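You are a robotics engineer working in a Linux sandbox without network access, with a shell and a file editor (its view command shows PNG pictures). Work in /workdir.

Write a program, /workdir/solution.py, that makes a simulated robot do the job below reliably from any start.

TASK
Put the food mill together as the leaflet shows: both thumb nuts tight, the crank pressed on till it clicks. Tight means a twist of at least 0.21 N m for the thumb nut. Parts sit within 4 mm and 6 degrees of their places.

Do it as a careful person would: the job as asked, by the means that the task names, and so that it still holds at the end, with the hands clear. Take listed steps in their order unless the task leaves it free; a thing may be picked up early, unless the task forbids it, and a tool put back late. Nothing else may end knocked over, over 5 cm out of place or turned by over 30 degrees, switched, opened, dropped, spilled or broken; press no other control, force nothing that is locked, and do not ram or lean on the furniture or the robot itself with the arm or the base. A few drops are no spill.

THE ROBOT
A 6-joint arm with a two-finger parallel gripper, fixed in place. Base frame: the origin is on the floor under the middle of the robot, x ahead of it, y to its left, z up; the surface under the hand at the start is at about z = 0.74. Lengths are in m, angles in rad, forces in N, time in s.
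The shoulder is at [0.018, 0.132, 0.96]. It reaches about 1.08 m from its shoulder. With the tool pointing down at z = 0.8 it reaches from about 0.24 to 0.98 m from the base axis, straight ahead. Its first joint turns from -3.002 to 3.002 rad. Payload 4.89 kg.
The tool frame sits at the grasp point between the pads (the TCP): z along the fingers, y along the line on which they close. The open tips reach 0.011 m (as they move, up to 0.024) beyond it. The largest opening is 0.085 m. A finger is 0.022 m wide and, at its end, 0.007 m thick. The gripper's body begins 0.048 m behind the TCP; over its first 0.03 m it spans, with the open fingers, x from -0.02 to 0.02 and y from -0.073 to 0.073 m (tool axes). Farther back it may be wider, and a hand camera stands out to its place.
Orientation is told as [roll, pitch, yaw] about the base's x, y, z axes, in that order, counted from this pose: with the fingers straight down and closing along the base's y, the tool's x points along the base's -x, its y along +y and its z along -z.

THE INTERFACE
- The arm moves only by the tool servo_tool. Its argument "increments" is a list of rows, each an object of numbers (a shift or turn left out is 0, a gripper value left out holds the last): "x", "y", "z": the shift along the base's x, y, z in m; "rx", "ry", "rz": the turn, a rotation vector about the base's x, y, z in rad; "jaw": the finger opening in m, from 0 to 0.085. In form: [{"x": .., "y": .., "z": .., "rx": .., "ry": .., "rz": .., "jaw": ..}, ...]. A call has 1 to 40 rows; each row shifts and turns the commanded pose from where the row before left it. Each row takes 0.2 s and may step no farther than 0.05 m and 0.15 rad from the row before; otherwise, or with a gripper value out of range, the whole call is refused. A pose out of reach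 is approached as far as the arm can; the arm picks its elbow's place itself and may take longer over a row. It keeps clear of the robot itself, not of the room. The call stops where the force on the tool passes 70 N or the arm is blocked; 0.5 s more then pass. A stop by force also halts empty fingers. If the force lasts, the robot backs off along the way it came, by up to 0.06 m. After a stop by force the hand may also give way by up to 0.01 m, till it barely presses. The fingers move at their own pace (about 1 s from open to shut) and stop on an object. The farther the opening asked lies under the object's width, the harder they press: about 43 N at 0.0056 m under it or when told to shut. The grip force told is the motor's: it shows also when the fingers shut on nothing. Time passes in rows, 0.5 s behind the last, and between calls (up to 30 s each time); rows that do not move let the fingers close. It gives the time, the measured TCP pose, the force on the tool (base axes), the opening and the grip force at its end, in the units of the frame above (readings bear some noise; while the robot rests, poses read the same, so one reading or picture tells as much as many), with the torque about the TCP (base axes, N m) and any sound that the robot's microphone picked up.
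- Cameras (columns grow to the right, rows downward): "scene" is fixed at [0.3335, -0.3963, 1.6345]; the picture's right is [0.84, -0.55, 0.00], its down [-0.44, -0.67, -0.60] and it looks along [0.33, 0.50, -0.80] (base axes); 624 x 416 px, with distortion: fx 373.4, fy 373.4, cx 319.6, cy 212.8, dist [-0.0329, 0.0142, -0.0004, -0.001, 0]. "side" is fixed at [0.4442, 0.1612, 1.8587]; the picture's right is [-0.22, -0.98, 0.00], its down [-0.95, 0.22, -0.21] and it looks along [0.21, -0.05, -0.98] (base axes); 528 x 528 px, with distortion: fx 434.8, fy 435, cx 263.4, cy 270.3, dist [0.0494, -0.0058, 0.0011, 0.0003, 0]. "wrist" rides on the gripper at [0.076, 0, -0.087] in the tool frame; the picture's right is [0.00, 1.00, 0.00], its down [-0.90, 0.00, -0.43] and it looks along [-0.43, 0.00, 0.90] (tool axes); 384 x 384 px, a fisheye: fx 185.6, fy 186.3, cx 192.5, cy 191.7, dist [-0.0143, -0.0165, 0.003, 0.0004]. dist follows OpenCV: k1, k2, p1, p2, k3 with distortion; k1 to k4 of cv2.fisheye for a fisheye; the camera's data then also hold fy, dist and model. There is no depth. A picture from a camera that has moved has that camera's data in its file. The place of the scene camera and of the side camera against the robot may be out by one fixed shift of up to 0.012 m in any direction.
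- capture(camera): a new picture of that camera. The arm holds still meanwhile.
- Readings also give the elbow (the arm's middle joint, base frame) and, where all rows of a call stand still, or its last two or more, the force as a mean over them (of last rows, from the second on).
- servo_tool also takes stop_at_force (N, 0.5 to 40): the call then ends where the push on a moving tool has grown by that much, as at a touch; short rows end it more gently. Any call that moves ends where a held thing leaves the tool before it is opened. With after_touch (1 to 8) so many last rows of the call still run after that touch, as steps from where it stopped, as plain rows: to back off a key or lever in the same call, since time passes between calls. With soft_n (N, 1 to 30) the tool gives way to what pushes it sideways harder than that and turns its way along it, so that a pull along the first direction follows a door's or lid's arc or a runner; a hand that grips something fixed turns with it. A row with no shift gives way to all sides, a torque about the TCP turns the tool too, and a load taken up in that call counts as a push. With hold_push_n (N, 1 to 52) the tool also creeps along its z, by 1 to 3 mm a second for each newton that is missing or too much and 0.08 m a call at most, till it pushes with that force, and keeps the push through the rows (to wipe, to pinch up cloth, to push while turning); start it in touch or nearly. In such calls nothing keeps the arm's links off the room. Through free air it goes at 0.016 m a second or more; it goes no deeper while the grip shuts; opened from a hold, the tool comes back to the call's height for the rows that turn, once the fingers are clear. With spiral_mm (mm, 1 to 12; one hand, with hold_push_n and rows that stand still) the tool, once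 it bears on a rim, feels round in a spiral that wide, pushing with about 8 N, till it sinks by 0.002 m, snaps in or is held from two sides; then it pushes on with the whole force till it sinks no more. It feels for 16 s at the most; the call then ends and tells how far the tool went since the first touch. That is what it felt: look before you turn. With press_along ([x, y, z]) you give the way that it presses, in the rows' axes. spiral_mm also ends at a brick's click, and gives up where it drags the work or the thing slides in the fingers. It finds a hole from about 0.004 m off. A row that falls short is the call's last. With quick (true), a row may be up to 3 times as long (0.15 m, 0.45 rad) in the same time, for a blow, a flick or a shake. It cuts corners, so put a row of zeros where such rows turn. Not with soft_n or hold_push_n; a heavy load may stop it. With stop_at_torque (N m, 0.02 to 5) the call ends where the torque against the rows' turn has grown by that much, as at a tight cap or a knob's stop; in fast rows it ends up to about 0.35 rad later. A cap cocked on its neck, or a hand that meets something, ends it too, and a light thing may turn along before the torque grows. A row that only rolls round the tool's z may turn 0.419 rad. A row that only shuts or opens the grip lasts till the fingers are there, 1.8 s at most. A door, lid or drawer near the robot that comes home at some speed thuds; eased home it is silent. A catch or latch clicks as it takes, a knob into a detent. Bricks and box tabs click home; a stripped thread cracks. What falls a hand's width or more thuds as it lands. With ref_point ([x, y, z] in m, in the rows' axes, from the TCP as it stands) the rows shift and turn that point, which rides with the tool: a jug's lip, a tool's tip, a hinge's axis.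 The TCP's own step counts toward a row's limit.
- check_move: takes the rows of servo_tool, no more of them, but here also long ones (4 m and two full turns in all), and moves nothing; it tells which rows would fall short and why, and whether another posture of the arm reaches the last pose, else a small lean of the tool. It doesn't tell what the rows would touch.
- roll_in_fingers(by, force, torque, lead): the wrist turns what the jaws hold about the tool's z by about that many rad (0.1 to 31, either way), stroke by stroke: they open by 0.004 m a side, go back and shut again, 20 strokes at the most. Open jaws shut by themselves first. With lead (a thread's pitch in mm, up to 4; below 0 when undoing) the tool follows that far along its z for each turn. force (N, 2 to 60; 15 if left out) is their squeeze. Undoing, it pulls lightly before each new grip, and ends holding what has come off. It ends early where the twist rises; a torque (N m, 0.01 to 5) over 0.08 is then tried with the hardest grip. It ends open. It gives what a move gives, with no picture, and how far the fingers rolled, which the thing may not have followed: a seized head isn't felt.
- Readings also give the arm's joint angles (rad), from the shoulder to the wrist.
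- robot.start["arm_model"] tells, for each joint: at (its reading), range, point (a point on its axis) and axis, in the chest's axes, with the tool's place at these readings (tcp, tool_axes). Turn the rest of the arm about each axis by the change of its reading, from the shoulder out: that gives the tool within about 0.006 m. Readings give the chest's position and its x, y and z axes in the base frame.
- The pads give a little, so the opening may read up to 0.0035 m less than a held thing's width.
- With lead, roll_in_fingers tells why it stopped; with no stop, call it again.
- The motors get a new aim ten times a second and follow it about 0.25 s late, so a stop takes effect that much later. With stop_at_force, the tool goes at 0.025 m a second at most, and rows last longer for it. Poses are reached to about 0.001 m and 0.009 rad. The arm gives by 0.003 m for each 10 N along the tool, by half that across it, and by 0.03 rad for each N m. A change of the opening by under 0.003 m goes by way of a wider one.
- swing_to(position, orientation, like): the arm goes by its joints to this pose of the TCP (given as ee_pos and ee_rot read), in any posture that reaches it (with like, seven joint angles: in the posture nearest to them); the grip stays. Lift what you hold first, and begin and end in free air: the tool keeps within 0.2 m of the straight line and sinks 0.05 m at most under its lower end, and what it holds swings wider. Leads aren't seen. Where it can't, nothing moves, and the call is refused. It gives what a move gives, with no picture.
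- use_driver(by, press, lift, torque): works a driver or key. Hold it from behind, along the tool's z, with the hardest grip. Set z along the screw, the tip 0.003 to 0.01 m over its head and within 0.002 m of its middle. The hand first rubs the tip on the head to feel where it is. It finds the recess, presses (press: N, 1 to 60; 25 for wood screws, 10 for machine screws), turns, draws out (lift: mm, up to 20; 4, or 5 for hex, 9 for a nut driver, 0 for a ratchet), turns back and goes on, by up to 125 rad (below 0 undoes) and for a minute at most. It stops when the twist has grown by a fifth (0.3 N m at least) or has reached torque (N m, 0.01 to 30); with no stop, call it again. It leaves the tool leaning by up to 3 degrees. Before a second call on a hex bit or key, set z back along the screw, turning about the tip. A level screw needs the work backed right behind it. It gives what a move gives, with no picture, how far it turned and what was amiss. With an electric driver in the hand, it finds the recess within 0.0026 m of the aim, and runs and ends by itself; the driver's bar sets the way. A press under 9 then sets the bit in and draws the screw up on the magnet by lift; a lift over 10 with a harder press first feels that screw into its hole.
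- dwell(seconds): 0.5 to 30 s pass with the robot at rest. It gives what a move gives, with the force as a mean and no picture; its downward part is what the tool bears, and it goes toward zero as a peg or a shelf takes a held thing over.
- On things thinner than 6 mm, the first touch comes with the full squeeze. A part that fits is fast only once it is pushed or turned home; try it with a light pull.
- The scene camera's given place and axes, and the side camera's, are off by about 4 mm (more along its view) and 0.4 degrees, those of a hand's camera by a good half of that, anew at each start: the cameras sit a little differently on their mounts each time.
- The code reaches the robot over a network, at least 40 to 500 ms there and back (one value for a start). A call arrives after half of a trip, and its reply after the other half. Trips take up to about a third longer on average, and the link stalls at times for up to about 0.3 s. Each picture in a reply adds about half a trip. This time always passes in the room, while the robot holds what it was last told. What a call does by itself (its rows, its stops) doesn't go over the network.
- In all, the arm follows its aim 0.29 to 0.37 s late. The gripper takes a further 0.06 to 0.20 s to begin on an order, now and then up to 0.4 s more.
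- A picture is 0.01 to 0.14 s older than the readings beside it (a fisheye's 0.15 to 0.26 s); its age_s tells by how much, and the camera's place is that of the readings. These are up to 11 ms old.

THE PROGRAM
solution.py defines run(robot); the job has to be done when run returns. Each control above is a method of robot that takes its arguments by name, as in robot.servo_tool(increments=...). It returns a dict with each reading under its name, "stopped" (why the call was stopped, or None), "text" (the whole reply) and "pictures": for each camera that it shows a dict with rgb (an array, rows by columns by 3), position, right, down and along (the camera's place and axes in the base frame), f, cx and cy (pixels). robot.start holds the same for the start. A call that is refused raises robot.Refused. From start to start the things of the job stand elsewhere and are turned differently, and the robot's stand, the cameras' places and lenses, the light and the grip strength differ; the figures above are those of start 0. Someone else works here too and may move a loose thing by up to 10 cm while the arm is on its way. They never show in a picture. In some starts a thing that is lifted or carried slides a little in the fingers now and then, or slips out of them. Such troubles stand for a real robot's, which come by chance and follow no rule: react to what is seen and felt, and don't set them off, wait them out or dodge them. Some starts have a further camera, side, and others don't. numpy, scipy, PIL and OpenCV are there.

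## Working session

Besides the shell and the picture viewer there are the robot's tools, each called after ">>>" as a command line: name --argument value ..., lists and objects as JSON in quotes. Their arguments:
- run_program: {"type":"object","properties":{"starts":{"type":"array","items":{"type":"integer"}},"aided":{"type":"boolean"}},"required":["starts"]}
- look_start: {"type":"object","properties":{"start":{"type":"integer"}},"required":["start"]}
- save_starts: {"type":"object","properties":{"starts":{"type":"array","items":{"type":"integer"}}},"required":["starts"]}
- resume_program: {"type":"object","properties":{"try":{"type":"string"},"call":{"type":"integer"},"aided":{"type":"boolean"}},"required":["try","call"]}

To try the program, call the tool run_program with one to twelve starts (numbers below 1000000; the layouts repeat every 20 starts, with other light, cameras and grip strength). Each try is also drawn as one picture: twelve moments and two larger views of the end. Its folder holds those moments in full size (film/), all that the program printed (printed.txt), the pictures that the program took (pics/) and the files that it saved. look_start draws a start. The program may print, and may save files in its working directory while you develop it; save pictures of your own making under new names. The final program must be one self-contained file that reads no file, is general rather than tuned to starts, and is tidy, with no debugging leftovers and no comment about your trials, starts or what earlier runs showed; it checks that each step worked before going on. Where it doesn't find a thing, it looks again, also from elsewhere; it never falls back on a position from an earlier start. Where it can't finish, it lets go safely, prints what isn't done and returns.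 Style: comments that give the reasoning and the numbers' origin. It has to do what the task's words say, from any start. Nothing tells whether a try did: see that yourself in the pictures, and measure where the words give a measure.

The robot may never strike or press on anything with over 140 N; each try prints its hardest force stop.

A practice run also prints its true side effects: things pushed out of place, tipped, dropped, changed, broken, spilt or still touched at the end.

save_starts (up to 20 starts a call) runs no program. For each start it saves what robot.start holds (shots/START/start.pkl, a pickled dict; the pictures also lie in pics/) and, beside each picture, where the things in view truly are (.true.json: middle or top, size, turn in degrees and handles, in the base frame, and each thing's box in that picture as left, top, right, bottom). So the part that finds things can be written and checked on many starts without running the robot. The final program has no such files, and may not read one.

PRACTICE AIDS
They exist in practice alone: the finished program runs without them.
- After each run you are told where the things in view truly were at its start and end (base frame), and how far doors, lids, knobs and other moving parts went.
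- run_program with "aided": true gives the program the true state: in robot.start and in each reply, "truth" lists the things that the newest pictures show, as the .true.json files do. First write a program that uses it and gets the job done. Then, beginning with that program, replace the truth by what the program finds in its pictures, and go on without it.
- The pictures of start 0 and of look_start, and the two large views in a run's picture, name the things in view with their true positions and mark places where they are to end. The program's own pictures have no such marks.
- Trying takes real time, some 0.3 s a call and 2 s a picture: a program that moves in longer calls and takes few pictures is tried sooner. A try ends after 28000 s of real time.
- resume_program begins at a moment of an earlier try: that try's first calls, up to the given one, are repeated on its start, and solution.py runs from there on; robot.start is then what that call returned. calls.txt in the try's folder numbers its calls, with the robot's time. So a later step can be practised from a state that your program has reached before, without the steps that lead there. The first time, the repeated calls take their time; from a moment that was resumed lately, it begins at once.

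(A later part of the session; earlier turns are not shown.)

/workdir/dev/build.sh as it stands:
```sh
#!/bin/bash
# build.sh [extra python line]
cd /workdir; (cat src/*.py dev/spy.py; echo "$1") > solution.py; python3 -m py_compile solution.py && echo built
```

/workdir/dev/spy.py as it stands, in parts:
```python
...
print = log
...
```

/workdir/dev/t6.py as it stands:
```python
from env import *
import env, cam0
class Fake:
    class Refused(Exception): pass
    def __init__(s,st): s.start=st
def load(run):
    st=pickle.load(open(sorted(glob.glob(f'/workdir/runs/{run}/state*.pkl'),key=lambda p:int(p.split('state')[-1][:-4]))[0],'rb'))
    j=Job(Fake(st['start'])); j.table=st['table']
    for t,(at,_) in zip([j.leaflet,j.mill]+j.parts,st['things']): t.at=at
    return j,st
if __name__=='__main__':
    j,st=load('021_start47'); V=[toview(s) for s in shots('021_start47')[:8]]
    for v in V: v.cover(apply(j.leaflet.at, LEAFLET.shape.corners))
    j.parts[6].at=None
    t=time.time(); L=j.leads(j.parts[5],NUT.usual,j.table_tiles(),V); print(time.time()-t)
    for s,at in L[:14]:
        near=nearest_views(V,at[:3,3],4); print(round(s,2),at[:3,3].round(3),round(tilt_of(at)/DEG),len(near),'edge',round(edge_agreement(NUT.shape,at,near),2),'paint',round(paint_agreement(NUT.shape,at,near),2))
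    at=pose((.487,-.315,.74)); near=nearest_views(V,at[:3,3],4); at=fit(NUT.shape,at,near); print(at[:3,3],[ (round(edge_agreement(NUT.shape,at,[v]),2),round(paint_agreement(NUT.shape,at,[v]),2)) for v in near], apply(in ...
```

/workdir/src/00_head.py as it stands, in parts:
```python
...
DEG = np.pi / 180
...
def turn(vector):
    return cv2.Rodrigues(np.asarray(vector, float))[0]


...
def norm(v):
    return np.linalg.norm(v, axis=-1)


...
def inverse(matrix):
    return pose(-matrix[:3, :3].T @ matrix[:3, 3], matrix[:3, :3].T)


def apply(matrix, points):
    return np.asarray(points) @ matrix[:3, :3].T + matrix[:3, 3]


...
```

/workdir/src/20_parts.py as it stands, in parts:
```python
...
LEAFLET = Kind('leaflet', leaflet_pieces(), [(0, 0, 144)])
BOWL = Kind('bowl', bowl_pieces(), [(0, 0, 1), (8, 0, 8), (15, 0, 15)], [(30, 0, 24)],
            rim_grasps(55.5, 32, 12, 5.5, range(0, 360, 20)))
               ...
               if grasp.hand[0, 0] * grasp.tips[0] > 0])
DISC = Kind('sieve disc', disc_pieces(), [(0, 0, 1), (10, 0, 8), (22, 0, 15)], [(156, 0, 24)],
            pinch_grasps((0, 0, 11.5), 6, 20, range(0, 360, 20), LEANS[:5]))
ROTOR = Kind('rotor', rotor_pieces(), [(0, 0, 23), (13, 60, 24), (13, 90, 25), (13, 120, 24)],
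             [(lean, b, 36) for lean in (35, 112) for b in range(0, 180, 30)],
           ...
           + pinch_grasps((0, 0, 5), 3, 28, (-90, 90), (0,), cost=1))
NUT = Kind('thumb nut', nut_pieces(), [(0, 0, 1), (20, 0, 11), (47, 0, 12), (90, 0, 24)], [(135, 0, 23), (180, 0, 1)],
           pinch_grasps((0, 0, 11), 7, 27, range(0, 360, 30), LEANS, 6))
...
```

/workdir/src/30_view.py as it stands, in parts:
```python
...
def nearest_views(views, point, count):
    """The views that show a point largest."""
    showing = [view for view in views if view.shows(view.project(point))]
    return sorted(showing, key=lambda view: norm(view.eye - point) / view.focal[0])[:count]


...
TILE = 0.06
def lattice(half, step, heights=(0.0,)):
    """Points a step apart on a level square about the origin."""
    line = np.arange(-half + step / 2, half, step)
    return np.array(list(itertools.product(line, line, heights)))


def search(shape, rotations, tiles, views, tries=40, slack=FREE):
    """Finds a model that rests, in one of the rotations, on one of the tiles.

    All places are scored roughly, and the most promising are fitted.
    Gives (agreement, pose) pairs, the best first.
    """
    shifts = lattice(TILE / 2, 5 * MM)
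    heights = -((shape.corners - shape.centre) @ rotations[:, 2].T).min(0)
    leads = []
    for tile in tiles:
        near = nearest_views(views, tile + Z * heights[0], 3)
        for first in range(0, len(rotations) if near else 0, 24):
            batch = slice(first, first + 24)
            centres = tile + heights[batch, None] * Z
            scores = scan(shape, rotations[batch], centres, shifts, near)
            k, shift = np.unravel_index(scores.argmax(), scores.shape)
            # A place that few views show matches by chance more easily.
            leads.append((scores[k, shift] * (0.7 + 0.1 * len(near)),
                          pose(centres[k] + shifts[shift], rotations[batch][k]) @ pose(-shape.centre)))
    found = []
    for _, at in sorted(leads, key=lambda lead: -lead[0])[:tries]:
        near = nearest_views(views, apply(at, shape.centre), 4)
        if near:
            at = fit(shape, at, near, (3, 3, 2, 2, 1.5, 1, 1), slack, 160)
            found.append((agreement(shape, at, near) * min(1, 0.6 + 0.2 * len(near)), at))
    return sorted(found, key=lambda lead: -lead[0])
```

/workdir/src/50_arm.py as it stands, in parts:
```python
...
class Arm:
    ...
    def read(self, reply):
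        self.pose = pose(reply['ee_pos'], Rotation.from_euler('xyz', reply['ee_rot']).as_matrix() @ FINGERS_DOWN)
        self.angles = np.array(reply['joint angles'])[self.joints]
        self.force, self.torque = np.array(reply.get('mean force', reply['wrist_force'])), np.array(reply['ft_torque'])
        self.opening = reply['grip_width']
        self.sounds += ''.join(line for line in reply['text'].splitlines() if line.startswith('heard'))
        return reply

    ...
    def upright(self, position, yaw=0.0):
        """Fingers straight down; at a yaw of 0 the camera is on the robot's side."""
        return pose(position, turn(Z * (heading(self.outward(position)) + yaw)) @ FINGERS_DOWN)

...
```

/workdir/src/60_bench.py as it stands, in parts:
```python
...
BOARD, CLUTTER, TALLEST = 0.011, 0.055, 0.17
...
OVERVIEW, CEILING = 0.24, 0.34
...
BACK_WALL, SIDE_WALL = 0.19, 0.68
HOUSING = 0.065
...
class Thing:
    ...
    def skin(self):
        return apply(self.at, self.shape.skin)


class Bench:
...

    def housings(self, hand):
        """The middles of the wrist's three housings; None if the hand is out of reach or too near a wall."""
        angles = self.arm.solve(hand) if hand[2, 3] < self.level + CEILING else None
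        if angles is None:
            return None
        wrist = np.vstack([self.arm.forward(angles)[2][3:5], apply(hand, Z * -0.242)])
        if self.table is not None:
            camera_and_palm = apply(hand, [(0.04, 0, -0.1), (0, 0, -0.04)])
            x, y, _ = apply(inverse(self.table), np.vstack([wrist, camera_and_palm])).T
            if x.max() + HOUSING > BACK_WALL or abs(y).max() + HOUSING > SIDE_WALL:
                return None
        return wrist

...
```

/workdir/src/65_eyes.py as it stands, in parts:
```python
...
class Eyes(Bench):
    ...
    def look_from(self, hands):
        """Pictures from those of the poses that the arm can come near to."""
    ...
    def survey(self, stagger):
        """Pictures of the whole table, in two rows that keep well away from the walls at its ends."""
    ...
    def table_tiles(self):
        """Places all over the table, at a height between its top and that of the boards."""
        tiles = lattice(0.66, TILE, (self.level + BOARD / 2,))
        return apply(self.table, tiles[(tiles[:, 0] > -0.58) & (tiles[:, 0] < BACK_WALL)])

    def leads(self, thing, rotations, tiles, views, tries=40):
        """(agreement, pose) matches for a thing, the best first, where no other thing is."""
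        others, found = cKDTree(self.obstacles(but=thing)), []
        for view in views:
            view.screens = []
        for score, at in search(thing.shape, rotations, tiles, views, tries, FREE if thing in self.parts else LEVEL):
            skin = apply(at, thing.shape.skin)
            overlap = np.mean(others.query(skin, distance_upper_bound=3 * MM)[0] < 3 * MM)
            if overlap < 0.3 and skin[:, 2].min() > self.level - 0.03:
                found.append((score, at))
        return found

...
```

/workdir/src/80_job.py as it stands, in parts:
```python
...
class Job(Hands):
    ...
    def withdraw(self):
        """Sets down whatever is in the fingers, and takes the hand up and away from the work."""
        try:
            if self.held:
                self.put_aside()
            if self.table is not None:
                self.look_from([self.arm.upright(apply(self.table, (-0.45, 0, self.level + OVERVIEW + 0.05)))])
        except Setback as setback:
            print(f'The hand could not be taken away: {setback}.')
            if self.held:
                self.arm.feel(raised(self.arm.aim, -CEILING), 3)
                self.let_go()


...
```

```bash
cd /workdir; python3 - <<'EOF'
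p='src/30_view.py'; s=open(p).read()
s=s.replace('''    leads = []
    for tile in tiles:
        near = nearest_views(views, tile + Z * heights[0], 3)
        for first in range(0, len(rotations) if near else 0, 24):
            batch = slice(first, first + 24)
''','''    # Each tile gives a lead for each attitude, or for each 24 of its headings.
    attitudes = np.split(np.arange(len(rotations)), 1 + np.flatnonzero(norm(np.diff(rotations[:, 2], axis=0)) > 1e-6))
    batches = [same[first:first + 24] for same in attitudes for first in range(0, len(same), 24)]
    leads = []
    for tile in tiles:
        near = nearest_views(views, tile + Z * heights[0], 3)
        for batch in batches if near else []:
''')
open(p,'w').write(s)
p='src/60_bench.py'; s=open(p).read()
s=s.replace('''        if self.table is not None:
            camera_and_palm = apply(hand, [(0.04, 0, -0.1), (0, 0, -0.04)])
            x, y, _ = apply(inverse(self.table), np.vstack([wrist, camera_and_palm])).T
            if x.max() + HOUSING > BACK_WALL or abs(y).max() + HOUSING > SIDE_WALL:
                return None
        return wrist
''','''        camera_and_palm = apply(hand, [(0.04, 0, -0.1), (0, 0, -0.04)])
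        return wrist if self.off_walls(np.vstack([wrist, camera_and_palm]), HOUSING).all() else None
''').replace('''    def housings(self, hand):''','''    def off_walls(self, points, room):
        """Which points keep so much room from the walls, as far as those are known."""
        if self.table is None:
            return np.ones(len(points), bool)
        x, y, _ = apply(inverse(self.table), points).T
        return (x + room < BACK_WALL) & (abs(y) + room < SIDE_WALL)

    def housings(self, hand):''')
open(p,'w').write(s)
p='src/65_eyes.py'; s=open(p).read()
s=s.replace("        tiles = lattice(0.66, TILE, (self.level + BOARD / 2,))","        tiles = lattice(0.6, TILE, (self.level + BOARD / 2,))")
s=s.replace("if overlap < 0.3 and skin[:, 2].min() > self.level - 0.03:","if overlap < 0.3 and skin[:, 2].min() > self.level - 0.03 and self.off_walls(skin, HOUSING).any():")
open(p,'w').write(s)
p='src/20_parts.py'; s=open(p).read()
s=s.replace("(8, 0, 8), (15, 0, 15)]","(8, 0, 8), (15, 0, 16)]").replace("(10, 0, 8), (22, 0, 15)]","(10, 0, 8), (22, 0, 16)]").replace("[(0, 0, 23), (13, 60, 24), (13, 90, 25), (13, 120, 24)]","[(0, 0, 23), (13, 60, 24), (13, 90, 24), (13, 120, 24)]").replace("(20, 0, 11), (47, 0, 12), (90, 0, 24)], [(135, 0, 23)","(20, 0, 8), (47, 0, 16), (90, 0, 24)], [(135, 0, 16)")
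open(p,'w').write(s)
p='src/80_job.py'; s=open(p).read()
s=s.replace('''            if self.table is not None:
                self.look_from([self.arm.upright(apply(self.table, (-0.45, 0, self.level + OVERVIEW + 0.05)))])
''','''            if self.mill.at is not None:
                spots = apply(self.table, [(-0.4, y, self.level + OVERVIEW + 0.05) for y in (-0.3, 0.3)])
                self.look_from([self.arm.upright(spots[norm(spots - self.mill.centre).argmax()])])
''')
open(p,'w').write(s)
EOF
cd dev; export OMP_NUM_THREADS=1 OPENBLAS_NUM_THREADS=1; python3 t6.py; python3 - <<'EOF'
from env import *
import cam0
GT=pickle.load(open('gt.pkl','rb'))
P=[]
for k in range(20):
    bar=[g[3]['centre'] for g in GT[k] if g[0]=='bar'][0]
    lf=[t for s in survey(k) for t in (s['truth'] or []) if 'leaflet' in t['name']][0]
    R=turn(Z*(lf['yaw']+90)*DEG)
    P+= [R.T@(np.array(g[3]['centre'])-lf['centre']) for g in GT[k]]
P=np.array(P); print(P.min(0),P.max(0))
EOF
./build.sh
```

```text
3.7108774185180664
0.79 [ 0.58 -0.26  0.75] 1 4 edge 0.89 paint 0.88
0.79 [ 0.58 -0.26  0.75] 1 4 edge 0.89 paint 0.88
0.78 [ 0.58 -0.26  0.75] 3 4 edge 0.89 paint 0.88
0.76 [ 0.48 -0.32  0.74] 4 3 edge 0.86 paint 0.89
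0.73 [ 0.48 -0.32  0.74] 3 3 edge 0.86 paint 0.86
0.71 [ 0.58 -0.27  0.74] 24 4 edge 0.78 paint 0.91
0.55 [ 0.59 -0.26  0.75] 56 4 edge 0.62 paint 0.89
0.49 [ 0.49 -0.32  0.75] 53 3 edge 0.55 paint 0.89
0.47 [ 0.49 -0.32  0.76] 84 3 edge 0.54 paint 0.87
0.34 [0.81 0.73 0.74] 26 3 edge 0.5 paint 0.67
0.33 [0.8  0.71 0.74] 49 3 edge 0.45 paint 0.73
0.32 [0.81 0.73 0.75] 42 3 edge 0.5 paint 0.65
0.31 [0.73 0.52 0.76] 59 4 edge 0.39 paint 0.81
0.29 [ 0.64 -0.39  0.75] 60 4 edge 0.47 paint 0.63
[ 0.48 -0.32  0.74] [(np.float64(0.84), np.float64(0.93)), (np.float64(0.82), np.float64(0.83)), (np.float64(0.9), np.float64(0.72))] [-0.32 -0.47  0.74]
[-0.51 -0.5  -0.12] [-0.04  0.36 -0.05]
built
```

>>> run_program --starts '[40,41,43,44,46,48,50,51,52,53,56,57]'

```text
start 40: the program ran to its end; ended at 1001 s after 400 calls; force stops 0; side effects: none; picture: runs/022_start40/film.png
truly, at the start (base frame, m): mill stand middle [0.605, 0.195, 0.823], turned 13.0 degrees; pulp bowl middle [0.578, 0.412, 0.776], turned 54.0 degrees; mill hopper middle [0.778, 0.493, 0.782], turned -88.0 degrees; sieve disc middle [0.573, 0.012, 0.759], turned -16.0 degrees; mill rotor middle [0.513, -0.196, 0.788], turned -105.0 degrees; bridge bar middle [0.84, -0.113, 0.769], turned -91.0 degrees; thumb nut middle [0.698, -0.26, 0.751], turned 34.0 degrees; thumb nut middle [0.753, -0.148, 0.758], turned -143.0 degrees; mill crank middle [0.976, -0.136, 0.766], turned 42.0 degrees
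truly, at the end (base frame, m): mill stand middle [0.605, 0.195, 0.823], turned 13.0 degrees; pulp bowl middle [0.605, 0.194, 0.78], turned 36.0 degrees; mill hopper middle [0.605, 0.195, 0.842], turned -167.0 degrees; sieve disc middle [0.604, 0.194, 0.823], turned 17.0 degrees; mill rotor middle [0.605, 0.194, 0.869], turned -68.0 degrees; bridge bar middle [0.605, 0.195, 0.88], turned 13.0 degrees; thumb nut middle [0.692, 0.215, 0.893], turned 83.0 degrees; thumb nut middle [0.517, 0.175, 0.893], turned -66.0 degrees; mill crank middle [0.636, 0.201, 0.931], turned 13.0 degrees; bowl board middle [0.698, 0.49, 0.745], turned -88.0 degrees; blue t-shirt middle [0.704, 0.76, 0.772], its own corners (two of the hem, then the upper outer ends) [[0.7, 0.839, 0.741], [0.708, 0.767, 0.741], [0.606, 0.711, 0.741], [0.781, 0.815, 0.741]], the middle of its top edge [0.682, 0.676, 0.745], 20% lying open

start 41: the program ran to its end; ended at 1241 s after 422 calls; force stops 0; side effects: none; picture: runs/022_start41/film.png
truly, at the start (base frame, m): mill stand middle [0.705, -0.005, 0.823], turned -90.0 degrees; pulp bowl middle [0.588, 0.315, 0.776], turned 74.0 degrees; mill hopper middle [0.795, 0.245, 0.782], turned 103.0 degrees; sieve disc middle [0.609, -0.223, 0.759], turned -12.0 degrees; mill rotor middle [0.745, -0.235, 0.804], turned 180.0 degrees; bridge bar middle [0.85, -0.31, 0.769], turned -90.0 degrees; thumb nut middle [0.751, -0.153, 0.748], turned -51.0 degrees; thumb nut middle [0.586, -0.324, 0.758], turned 115.0 degrees; mill crank middle [0.857, -0.08, 0.762], turned -105.0 degrees
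truly, at the end (base frame, m): mill stand middle [0.705, -0.005, 0.823], turned -90.0 degrees; pulp bowl middle [0.705, -0.006, 0.78], turned -14.0 degrees; mill hopper middle [0.704, -0.004, 0.842], turned 90.0 degrees; sieve disc middle [0.704, -0.005, 0.823], turned -3.0 degrees; mill rotor middle [0.704, -0.007, 0.869], turned -172.0 degrees; bridge bar middle [0.705, -0.006, 0.88], turned -90.0 degrees; thumb nut middle [0.705, 0.085, 0.893], turned 147.0 degrees; thumb nut middle [0.705, -0.095, 0.893], turned 152.0 degrees; mill crank middle [0.704, -0.038, 0.931], turned -90.0 degrees; mill parts board middle [0.725, -0.31, 0.754], turned -90.0 degrees; checked tea towel middle [0.68, -0.578, 0.766], its own corners [[0.692, -0.51, 0.741], [0.584, -0.544, 0.741], [0.619, -0.638, 0.741], [0.705, -0.53, 0.778]], 21% lying open

start 43: the program ran to its end; ended at 1039 s after 372 calls; force stops 0; side effects: none; picture: runs/022_start43/film.png
truly, at the start (base frame, m): mill stand middle [0.684, 0.152, 0.823], turned 101.0 degrees; pulp bowl middle [0.414, 0.332, 0.771], turned 145.0 degrees; mill hopper middle [0.755, 0.497, 0.782], turned 161.0 degrees; sieve disc middle [0.503, 0.116, 0.749], turned -155.0 degrees; mill rotor middle [0.644, -0.084, 0.804], turned 180.0 degrees; bridge bar middle [0.749, -0.16, 0.769], turned -90.0 degrees; thumb nut middle [0.677, 0.007, 0.753], turned -175.0 degrees; thumb nut middle [0.678, -0.267, 0.758], turned 24.0 degrees; mill crank middle [0.584, -0.008, 0.762], turned -177.0 degrees; food mill leaflet middle [0.913, 0.144, 0.873], turned -90.0 degrees; mill parts board middle [0.624, -0.159, 0.754], turned -90.0 degrees; bowl board middle [0.615, 0.457, 0.745], turned -90.0 degrees
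truly, at the end (base frame, m): mill stand middle [0.684, 0.152, 0.823], turned 101.0 degrees; pulp bowl middle [0.683, 0.151, 0.78], turned 50.0 degrees; mill hopper middle [0.684, 0.152, 0.842], turned 101.0 degrees; sieve disc middle [0.683, 0.151, 0.823], turned -133.0 degrees; mill rotor middle [0.683, 0.151, 0.869], turned -160.0 degrees; bridge bar middle [0.684, 0.152, 0.88], turned -79.0 degrees; thumb nut middle [0.701, 0.063, 0.893], turned -170.0 degrees; thumb nut middle [0.666, 0.24, 0.893], turned 103.0 degrees; mill crank middle [0.678, 0.181, 0.932], turned 101.0 degrees; mill parts board middle [0.624, -0.159, 0.754], turned -90.0 degrees; checked tea towel middle [0.58, -0.428, 0.766], its own corners [[0.592, -0.36, 0.741], [0.484, -0.394, 0.741], [0.52, -0.488, 0.741], [0.605, -0.38, 0.778]], 21% lying open

start 44: the program ran to its end; ended at 1044 s after 341 calls; force stops 0; side effects: none; picture: runs/022_start44/film.png
truly, at the start (base frame, m): mill stand middle [0.571, -0.058, 0.823], turned -157.0 degrees; pulp bowl middle [0.524, 0.23, 0.776], turned -116.0 degrees; mill hopper middle [0.851, 0.28, 0.781], turned 180.0 degrees; sieve disc middle [0.575, -0.285, 0.759], turned 180.0 degrees; mill rotor middle [0.888, -0.403, 0.792], turned 86.0 degrees; bridge bar middle [0.8, -0.36, 0.769], turned -90.0 degrees; thumb nut middle [0.696, -0.258, 0.758], turned -112.0 degrees; thumb nut middle [0.527, -0.403, 0.758], turned 2.0 degrees; mill crank middle [0.678, -0.411, 0.772], turned 69.0 degrees; mill parts board middle [0.675, -0.36, 0.754], turned -90.0 degrees
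truly, at the end (base frame, m): mill stand middle [0.571, -0.058, 0.823], turned -157.0 degrees; pulp bowl middle [0.571, -0.058, 0.78], turned -120.0 degrees; mill hopper middle [0.571, -0.058, 0.842], turned -157.0 degrees; sieve disc middle [0.572, -0.059, 0.823], turned -155.0 degrees; mill rotor middle [0.571, -0.059, 0.869], turned 83.0 degrees; bridge bar middle [0.571, -0.058, 0.88], turned 23.0 degrees; thumb nut middle [0.488, -0.093, 0.893], turned -77.0 degrees; thumb nut middle [0.653, -0.023, 0.893], turned -14.0 degrees; mill crank middle [0.542, -0.072, 0.932], turned -156.0 degrees; mill parts board middle [0.675, -0.36, 0.754], turned -90.0 degrees; checked tea towel middle [0.63, -0.628, 0.766], its own corners [[0.642, -0.56, 0.741], [0.535, -0.594, 0.741], [0.57, -0.688, 0.741], [0.655, -0.58, 0.778]], 21% lying open

start 46: the program ran to its end; ended at 1072 s after 342 calls; force stops 0; side effects: none; picture: runs/022_start46/film.png
truly, at the start (base frame, m): mill stand middle [0.492, 0.184, 0.823], turned -180.0 degrees; pulp bowl middle [0.552, 0.364, 0.776], turned 72.0 degrees; mill hopper middle [0.72, 0.46, 0.782], turned -89.0 degrees; sieve disc middle [0.441, 0.014, 0.754], turned 161.0 degrees; mill rotor middle [0.695, 0.147, 0.789], turned -6.0 degrees; bridge bar middle [0.75, -0.16, 0.769], turned -90.0 degrees; thumb nut middle [0.47, -0.17, 0.758], turned 127.0 degrees; thumb nut middle [0.684, -0.159, 0.758], turned -152.0 degrees; mill crank middle [0.642, 0.011, 0.752], turned -30.0 degrees; mill parts board middle [0.625, -0.16, 0.754], turned -90.0 degrees; checked tea towel middle [0.58, -0.428, 0.766], its own corners [[0.592, -0.36, 0.741], [0.484, -0.394, 0.741], [0.52, -0.488, 0.741], [0.605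, -0.38, 0.778]], 21% lying open
truly, at the end (base frame, m): mill stand middle [0.492, 0.184, 0.823], turned -180.0 degrees; pulp bowl middle [0.493, 0.183, 0.78], turned 48.0 degrees; mill hopper middle [0.492, 0.184, 0.842], turned -180.0 degrees; sieve disc middle [0.492, 0.184, 0.823], turned 180.0 degrees; mill rotor middle [0.49, 0.184, 0.869], turned 0.0 degrees; bridge bar middle [0.491, 0.183, 0.88], turned 0.0 degrees; thumb nut middle [0.402, 0.183, 0.893], turned 141.0 degrees; thumb nut middle [0.582, 0.184, 0.893], turned 136.0 degrees; mill crank middle [0.459, 0.184, 0.931], turned -179.0 degrees; mill parts board middle [0.625, -0.16, 0.754], turned -90.0 degrees; checked tea towel middle [0.58, -0.428, 0.766], its own corners [[0.592, -0.36, 0.741], [0.484, -0.394, 0.741], [0.52, -0.488, 0.741], [0.605, -0.38, 0.778]], 21% lying open

start 48: the program ran to its end; ended at 960 s after 353 calls; force stops 0; side effects: none; picture: runs/022_start48/film.png
truly, at the start (base frame, m): mill stand middle [0.654, -0.008, 0.823], turned -8.0 degrees; pulp bowl middle [0.578, 0.214, 0.776], turned -43.0 degrees; mill hopper middle [0.802, 0.338, 0.782], turned -4.0 degrees; sieve disc middle [0.529, -0.178, 0.755], turned -3.0 degrees; mill rotor middle [0.735, -0.187, 0.798], turned 162.0 degrees; bridge bar middle [0.846, -0.305, 0.769], turned -89.0 degrees; thumb nut middle [0.938, -0.311, 0.755], turned 59.0 degrees; thumb nut middle [0.566, -0.305, 0.758], turned -163.0 degrees; mill crank middle [0.861, -0.029, 0.762], turned 143.0 degrees; mill parts board middle [0.721, -0.306, 0.754], turned -89.0 degrees; checked tea towel middle [0.68, -0.578, 0.766], its own corners [[0.692, -0.51, 0.741], [0.585, -0.544, 0.741], [0.62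, -0.638, 0.741], [0.705, -0.53, 0.778]], 21% lying open
truly, at the end (base frame, m): mill stand middle [0.654, -0.008, 0.823], turned -8.0 degrees; pulp bowl middle [0.654, -0.007, 0.78], turned -54.0 degrees; mill hopper middle [0.653, -0.008, 0.842], turned -8.0 degrees; sieve disc middle [0.654, -0.007, 0.823], turned -9.0 degrees; mill rotor middle [0.653, -0.007, 0.869], turned 171.0 degrees; bridge bar middle [0.654, -0.008, 0.88], turned -8.0 degrees; thumb nut middle [0.743, -0.021, 0.893], turned -31.0 degrees; thumb nut middle [0.565, 0.005, 0.893], turned -149.0 degrees; mill crank middle [0.623, -0.002, 0.932], turned 171.0 degrees; bowl board middle [0.738, 0.269, 0.745], turned -92.0 degrees; blue t-shirt middle [0.704, 0.56, 0.772], its own corners (two of the hem, then the upper outer ends) [[0.7, 0.639, 0.741], [0.708, 0.567, 0.741], [0.606, 0.511, 0.741], [0.781, 0.615, 0.741]], the middle of its top edge [0.682, 0.476, 0.745], 20% lying open

start 50: the program ran to its end; ended at 1358 s after 508 calls; force stops 0; side effects: none; picture: runs/022_start50/film.png
truly, at the start (base frame, m): mill stand middle [0.658, -0.021, 0.823], turned 161.0 degrees; pulp bowl middle [0.455, 0.32, 0.775], turned -153.0 degrees; mill hopper middle [0.792, 0.309, 0.782], turned 179.0 degrees; sieve disc middle [0.445, -0.373, 0.757], turned -131.0 degrees; mill rotor middle [0.639, -0.248, 0.804], turned -179.0 degrees; bridge bar middle [0.746, -0.32, 0.769], turned -89.0 degrees; thumb nut middle [0.475, -0.13, 0.748], turned 30.0 degrees; thumb nut middle [0.672, -0.445, 0.758], turned 39.0 degrees; mill crank middle [0.799, -0.375, 0.763], turned -106.0 degrees; mill parts board middle [0.621, -0.323, 0.754], turned -89.0 degrees
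truly, at the end (base frame, m): mill stand middle [0.658, -0.021, 0.823], turned 161.0 degrees; pulp bowl middle [0.659, -0.021, 0.78], turned 157.0 degrees; mill hopper middle [0.657, -0.022, 0.842], turned 160.0 degrees; sieve disc middle [0.658, -0.021, 0.823], turned -80.0 degrees; mill rotor middle [0.66, -0.022, 0.869], turned -161.0 degrees; bridge bar middle [0.659, -0.022, 0.88], turned -19.0 degrees; thumb nut middle [0.743, -0.051, 0.893], turned 17.0 degrees; thumb nut middle [0.573, 0.008, 0.893], turned 19.0 degrees; mill crank middle [0.689, -0.033, 0.931], turned -21.0 degrees; bowl board middle [0.628, 0.314, 0.745], turned -90.0 degrees; blue t-shirt middle [0.605, 0.56, 0.772], its own corners (two of the hem, then the upper outer ends) [[0.6, 0.639, 0.741], [0.609, 0.567, 0.741], [0.506, 0.51, 0.741], [0.681, 0.614, 0.741]], the middle of its top edge [0.582, 0.476, 0.745], 20% lying open

start 51: the program ran to its end; ended at 1144 s after 411 calls; force stops 0; side effects: none; picture: runs/022_start51/film.png
truly, at the start (base frame, m): mill stand middle [0.647, 0.079, 0.823], turned 158.0 degrees; pulp bowl middle [0.531, 0.358, 0.776], turned 47.0 degrees; mill hopper middle [0.785, 0.43, 0.782], turned -173.0 degrees; sieve disc middle [0.493, -0.115, 0.756], turned 30.0 degrees; mill rotor middle [0.691, -0.384, 0.799], turned -132.0 degrees; bridge bar middle [0.8, -0.26, 0.769], turned -90.0 degrees; thumb nut middle [0.663, -0.109, 0.75], turned 154.0 degrees; thumb nut middle [0.735, -0.177, 0.758], turned 123.0 degrees; mill crank middle [0.493, -0.282, 0.767], turned -161.0 degrees; mill parts board middle [0.675, -0.26, 0.754], turned -90.0 degrees; checked tea towel middle [0.63, -0.528, 0.766], its own corners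 [[0.642, -0.46, 0.741], [0.534, -0.494, 0.741], [0.57, -0.588, 0.741], [0.655, -0.48, 0.778]], 21% lying open; long white dish middle [0.895, -0.33, 0.748], turned -90.0 degrees
truly, at the end (base frame, m): mill stand middle [0.647, 0.079, 0.823], turned 158.0 degrees; pulp bowl middle [0.647, 0.078, 0.78], turned 17.0 degrees; mill hopper middle [0.646, 0.078, 0.842], turned 158.0 degrees; sieve disc middle [0.646, 0.078, 0.823], turned 65.0 degrees; mill rotor middle [0.646, 0.078, 0.869], turned -103.0 degrees; bridge bar middle [0.646, 0.078, 0.88], turned -22.0 degrees; thumb nut middle [0.73, 0.045, 0.893], turned 158.0 degrees; thumb nut middle [0.564, 0.113, 0.893], turned 93.0 degrees; mill crank middle [0.617, 0.09, 0.932], turned 158.0 degrees; bowl board middle [0.664, 0.356, 0.745], turned -88.0 degrees; blue t-shirt middle [0.655, 0.61, 0.772], its own corners (two of the hem, then the upper outer ends) [[0.65, 0.689, 0.741], [0.659, 0.617, 0.741], [0.556, 0.56, 0.741], [0.731, 0.664, 0.741]], the middle of its top edge [0.632, 0.526, 0.745], 20% lying open

start 52: the program ran to its end; ended at 1157 s after 389 calls; force stops 0; side effects: none; picture: runs/022_start52/film.png
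truly, at the start (base frame, m): mill stand middle [0.651, 0.122, 0.823], turned -151.0 degrees; pulp bowl middle [0.425, 0.274, 0.771], turned 94.0 degrees; mill hopper middle [0.705, 0.4, 0.782], turned -90.0 degrees; sieve disc middle [0.446, 0.018, 0.749], turned 77.0 degrees; mill rotor middle [0.473, -0.139, 0.799], turned -151.0 degrees; bridge bar middle [0.725, -0.222, 0.769], turned -89.0 degrees; thumb nut middle [0.764, -0.033, 0.748], turned -30.0 degrees; thumb nut middle [0.415, -0.288, 0.748], turned -22.0 degrees; mill crank middle [0.628, -0.288, 0.778], turned -46.0 degrees; mill parts board middle [0.6, -0.224, 0.754], turned -89.0 degrees; long white dish middle [0.845, -0.28, 0.748], turned -90.0 degrees; food mill leaflet middle [0.918, 0.126, 0.873], turned -89.0 degrees
truly, at the end (base frame, m): mill stand middle [0.651, 0.122, 0.823], turned -151.0 degrees; pulp bowl middle [0.651, 0.123, 0.78], turned 87.0 degrees; mill hopper middle [0.651, 0.121, 0.842], turned -151.0 degrees; sieve disc middle [0.65, 0.122, 0.823], turned 81.0 degrees; mill rotor middle [0.651, 0.122, 0.869], turned -111.0 degrees; bridge bar middle [0.651, 0.122, 0.88], turned 29.0 degrees; thumb nut middle [0.572, 0.078, 0.893], turned -58.0 degrees; thumb nut middle [0.729, 0.166, 0.893], turned -35.0 degrees; mill crank middle [0.679, 0.137, 0.931], turned 29.0 degrees; mill parts board middle [0.6, -0.224, 0.754], turned -89.0 degrees; checked tea towel middle [0.58, -0.478, 0.766], its own corners [[0.592, -0.41, 0.741], [0.485, -0.444, 0.741], [0.52, -0.538, 0.741], [0.605, -0.43, 0.778]], 21% lying open

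start 53: the program ran to its end; ended at 1005 s after 407 calls; force stops 0; side effects: none; picture: runs/022_start53/film.png
truly, at the start (base frame, m): mill stand middle [0.705, 0.027, 0.823], turned 156.0 degrees; pulp bowl middle [0.538, 0.355, 0.776], turned 2.0 degrees; mill hopper middle [0.719, 0.377, 0.782], turned 80.0 degrees; sieve disc middle [0.52, -0.173, 0.759], turned -8.0 degrees; mill rotor middle [0.5, 0.075, 0.789], turned -158.0 degrees; bridge bar middle [0.8, -0.26, 0.769], turned -90.0 degrees; thumb nut middle [0.905, -0.271, 0.756], turned 147.0 degrees; thumb nut middle [0.649, -0.417, 0.748], turned -104.0 degrees; mill crank middle [0.504, -0.278, 0.767], turned 178.0 degrees; mill parts board middle [0.675, -0.26, 0.754], turned -90.0 degrees
truly, at the end (base frame, m): mill stand middle [0.705, 0.027, 0.823], turned 156.0 degrees; pulp bowl middle [0.705, 0.027, 0.78], turned -26.0 degrees; mill hopper middle [0.704, 0.028, 0.842], turned -24.0 degrees; sieve disc middle [0.706, 0.029, 0.823], turned 31.0 degrees; mill rotor middle [0.705, 0.029, 0.869], turned -167.0 degrees; bridge bar middle [0.705, 0.028, 0.88], turned -24.0 degrees; thumb nut middle [0.623, 0.064, 0.893], turned 144.0 degrees; thumb nut middle [0.787, -0.01, 0.893], turned -35.0 degrees; mill crank middle [0.676, 0.043, 0.931], turned 153.0 degrees; bowl board middle [0.673, 0.36, 0.745], turned -91.0 degrees; blue t-shirt middle [0.654, 0.61, 0.772], its own corners (two of the hem, then the upper outer ends) [[0.65, 0.689, 0.741], [0.658, 0.617, 0.741], [0.556, 0.561, 0.741], [0.731, 0.665, 0.741]], the middle of its top edge [0.632, 0.526, 0.745], 20% lying open

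start 56: the program ran to its end; ended at 1005 s after 341 calls; force stops 0; side effects: none; picture: runs/022_start56/film.png
truly, at the start (base frame, m): mill stand middle [0.646, 0.112, 0.823], turned -2.0 degrees; pulp bowl middle [0.5, 0.352, 0.776], turned 154.0 degrees; mill hopper middle [0.742, 0.509, 0.782], turned 27.0 degrees; sieve disc middle [0.467, -0.238, 0.759], turned -179.0 degrees; mill rotor middle [0.528, -0.094, 0.799], turned 18.0 degrees; bridge bar middle [0.75, -0.16, 0.769], turned -90.0 degrees; thumb nut middle [0.592, -0.249, 0.758], turned 17.0 degrees; thumb nut middle [0.669, -0.32, 0.748], turned 102.0 degrees; mill crank middle [0.659, -0.131, 0.772], turned 9.0 degrees; mill parts board middle [0.625, -0.16, 0.754], turned -90.0 degrees; food mill leaflet middle [0.92, 0.145, 0.873], turned -90.0 degrees
truly, at the end (base frame, m): mill stand middle [0.645, 0.112, 0.823], turned -2.0 degrees; pulp bowl middle [0.646, 0.111, 0.78], turned 125.0 degrees; mill hopper middle [0.645, 0.112, 0.842], turned -2.0 degrees; sieve disc middle [0.646, 0.112, 0.823], turned -128.0 degrees; mill rotor middle [0.646, 0.112, 0.869], turned 37.0 degrees; bridge bar middle [0.646, 0.112, 0.88], turned -2.0 degrees; thumb nut middle [0.735, 0.109, 0.893], turned 35.0 degrees; thumb nut middle [0.556, 0.116, 0.893], turned 162.0 degrees; mill crank middle [0.676, 0.111, 0.932], turned -2.0 degrees; bowl board middle [0.606, 0.435, 0.745], turned -81.0 degrees; blue t-shirt middle [0.605, 0.71, 0.772], its own corners (two of the hem, then the upper outer ends) [[0.6, 0.789, 0.741], [0.609, 0.717, 0.741], [0.506, 0.66, 0.741], [0.681, 0.764, 0.741]], the middle of its top edge [0.582, 0.626, 0.745], 20% lying open

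start 57: the program ran to its end; ended at 1260 s after 456 calls; force stops 0; side effects: none; picture: runs/022_start57/film.png
truly, at the start (base frame, m): mill stand middle [0.36, 0.54, 0.823], turned 46.0 degrees; pulp bowl middle [0.05, 0.694, 0.776], turned -8.0 degrees; mill hopper middle [0.22, 0.84, 0.782], turned -48.0 degrees; sieve disc middle [0.512, 0.168, 0.756], turned 20.0 degrees; mill rotor middle [0.475, 0.313, 0.799], turned 41.0 degrees; bridge bar middle [0.668, 0.449, 0.769], turned -45.0 degrees; thumb nut middle [0.587, 0.593, 0.753], turned 7.0 degrees; thumb nut middle [0.559, 0.381, 0.758], turned 37.0 degrees; mill crank middle [0.634, 0.348, 0.772], turned -165.0 degrees; mill parts board middle [0.58, 0.36, 0.754], turned -45.0 degrees
truly, at the end (base frame, m): mill stand middle [0.36, 0.54, 0.823], turned 46.0 degrees; pulp bowl middle [0.359, 0.541, 0.78], turned -46.0 degrees; mill hopper middle [0.36, 0.54, 0.842], turned -134.0 degrees; sieve disc middle [0.36, 0.541, 0.823], turned 72.0 degrees; mill rotor middle [0.36, 0.541, 0.868], turned 86.0 degrees; bridge bar middle [0.36, 0.54, 0.88], turned 47.0 degrees; thumb nut middle [0.298, 0.475, 0.893], turned 3.0 degrees; thumb nut middle [0.422, 0.605, 0.893], turned 11.0 degrees; mill crank middle [0.381, 0.562, 0.932], turned 45.0 degrees; bowl board middle [0.16, 0.787, 0.745], turned -48.0 degrees; blue t-shirt middle [-0.039, 0.965, 0.772], its own corners (two of the hem, then the upper outer ends) [[-0.099, 1.017, 0.741], [-0.041, 0.972, 0.741], [-0.074, 0.86, 0.741], [-0.024, 1.058, 0.741]], the middle of its top edge [0.004, 0.89, 0.745], 20% lying open
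```

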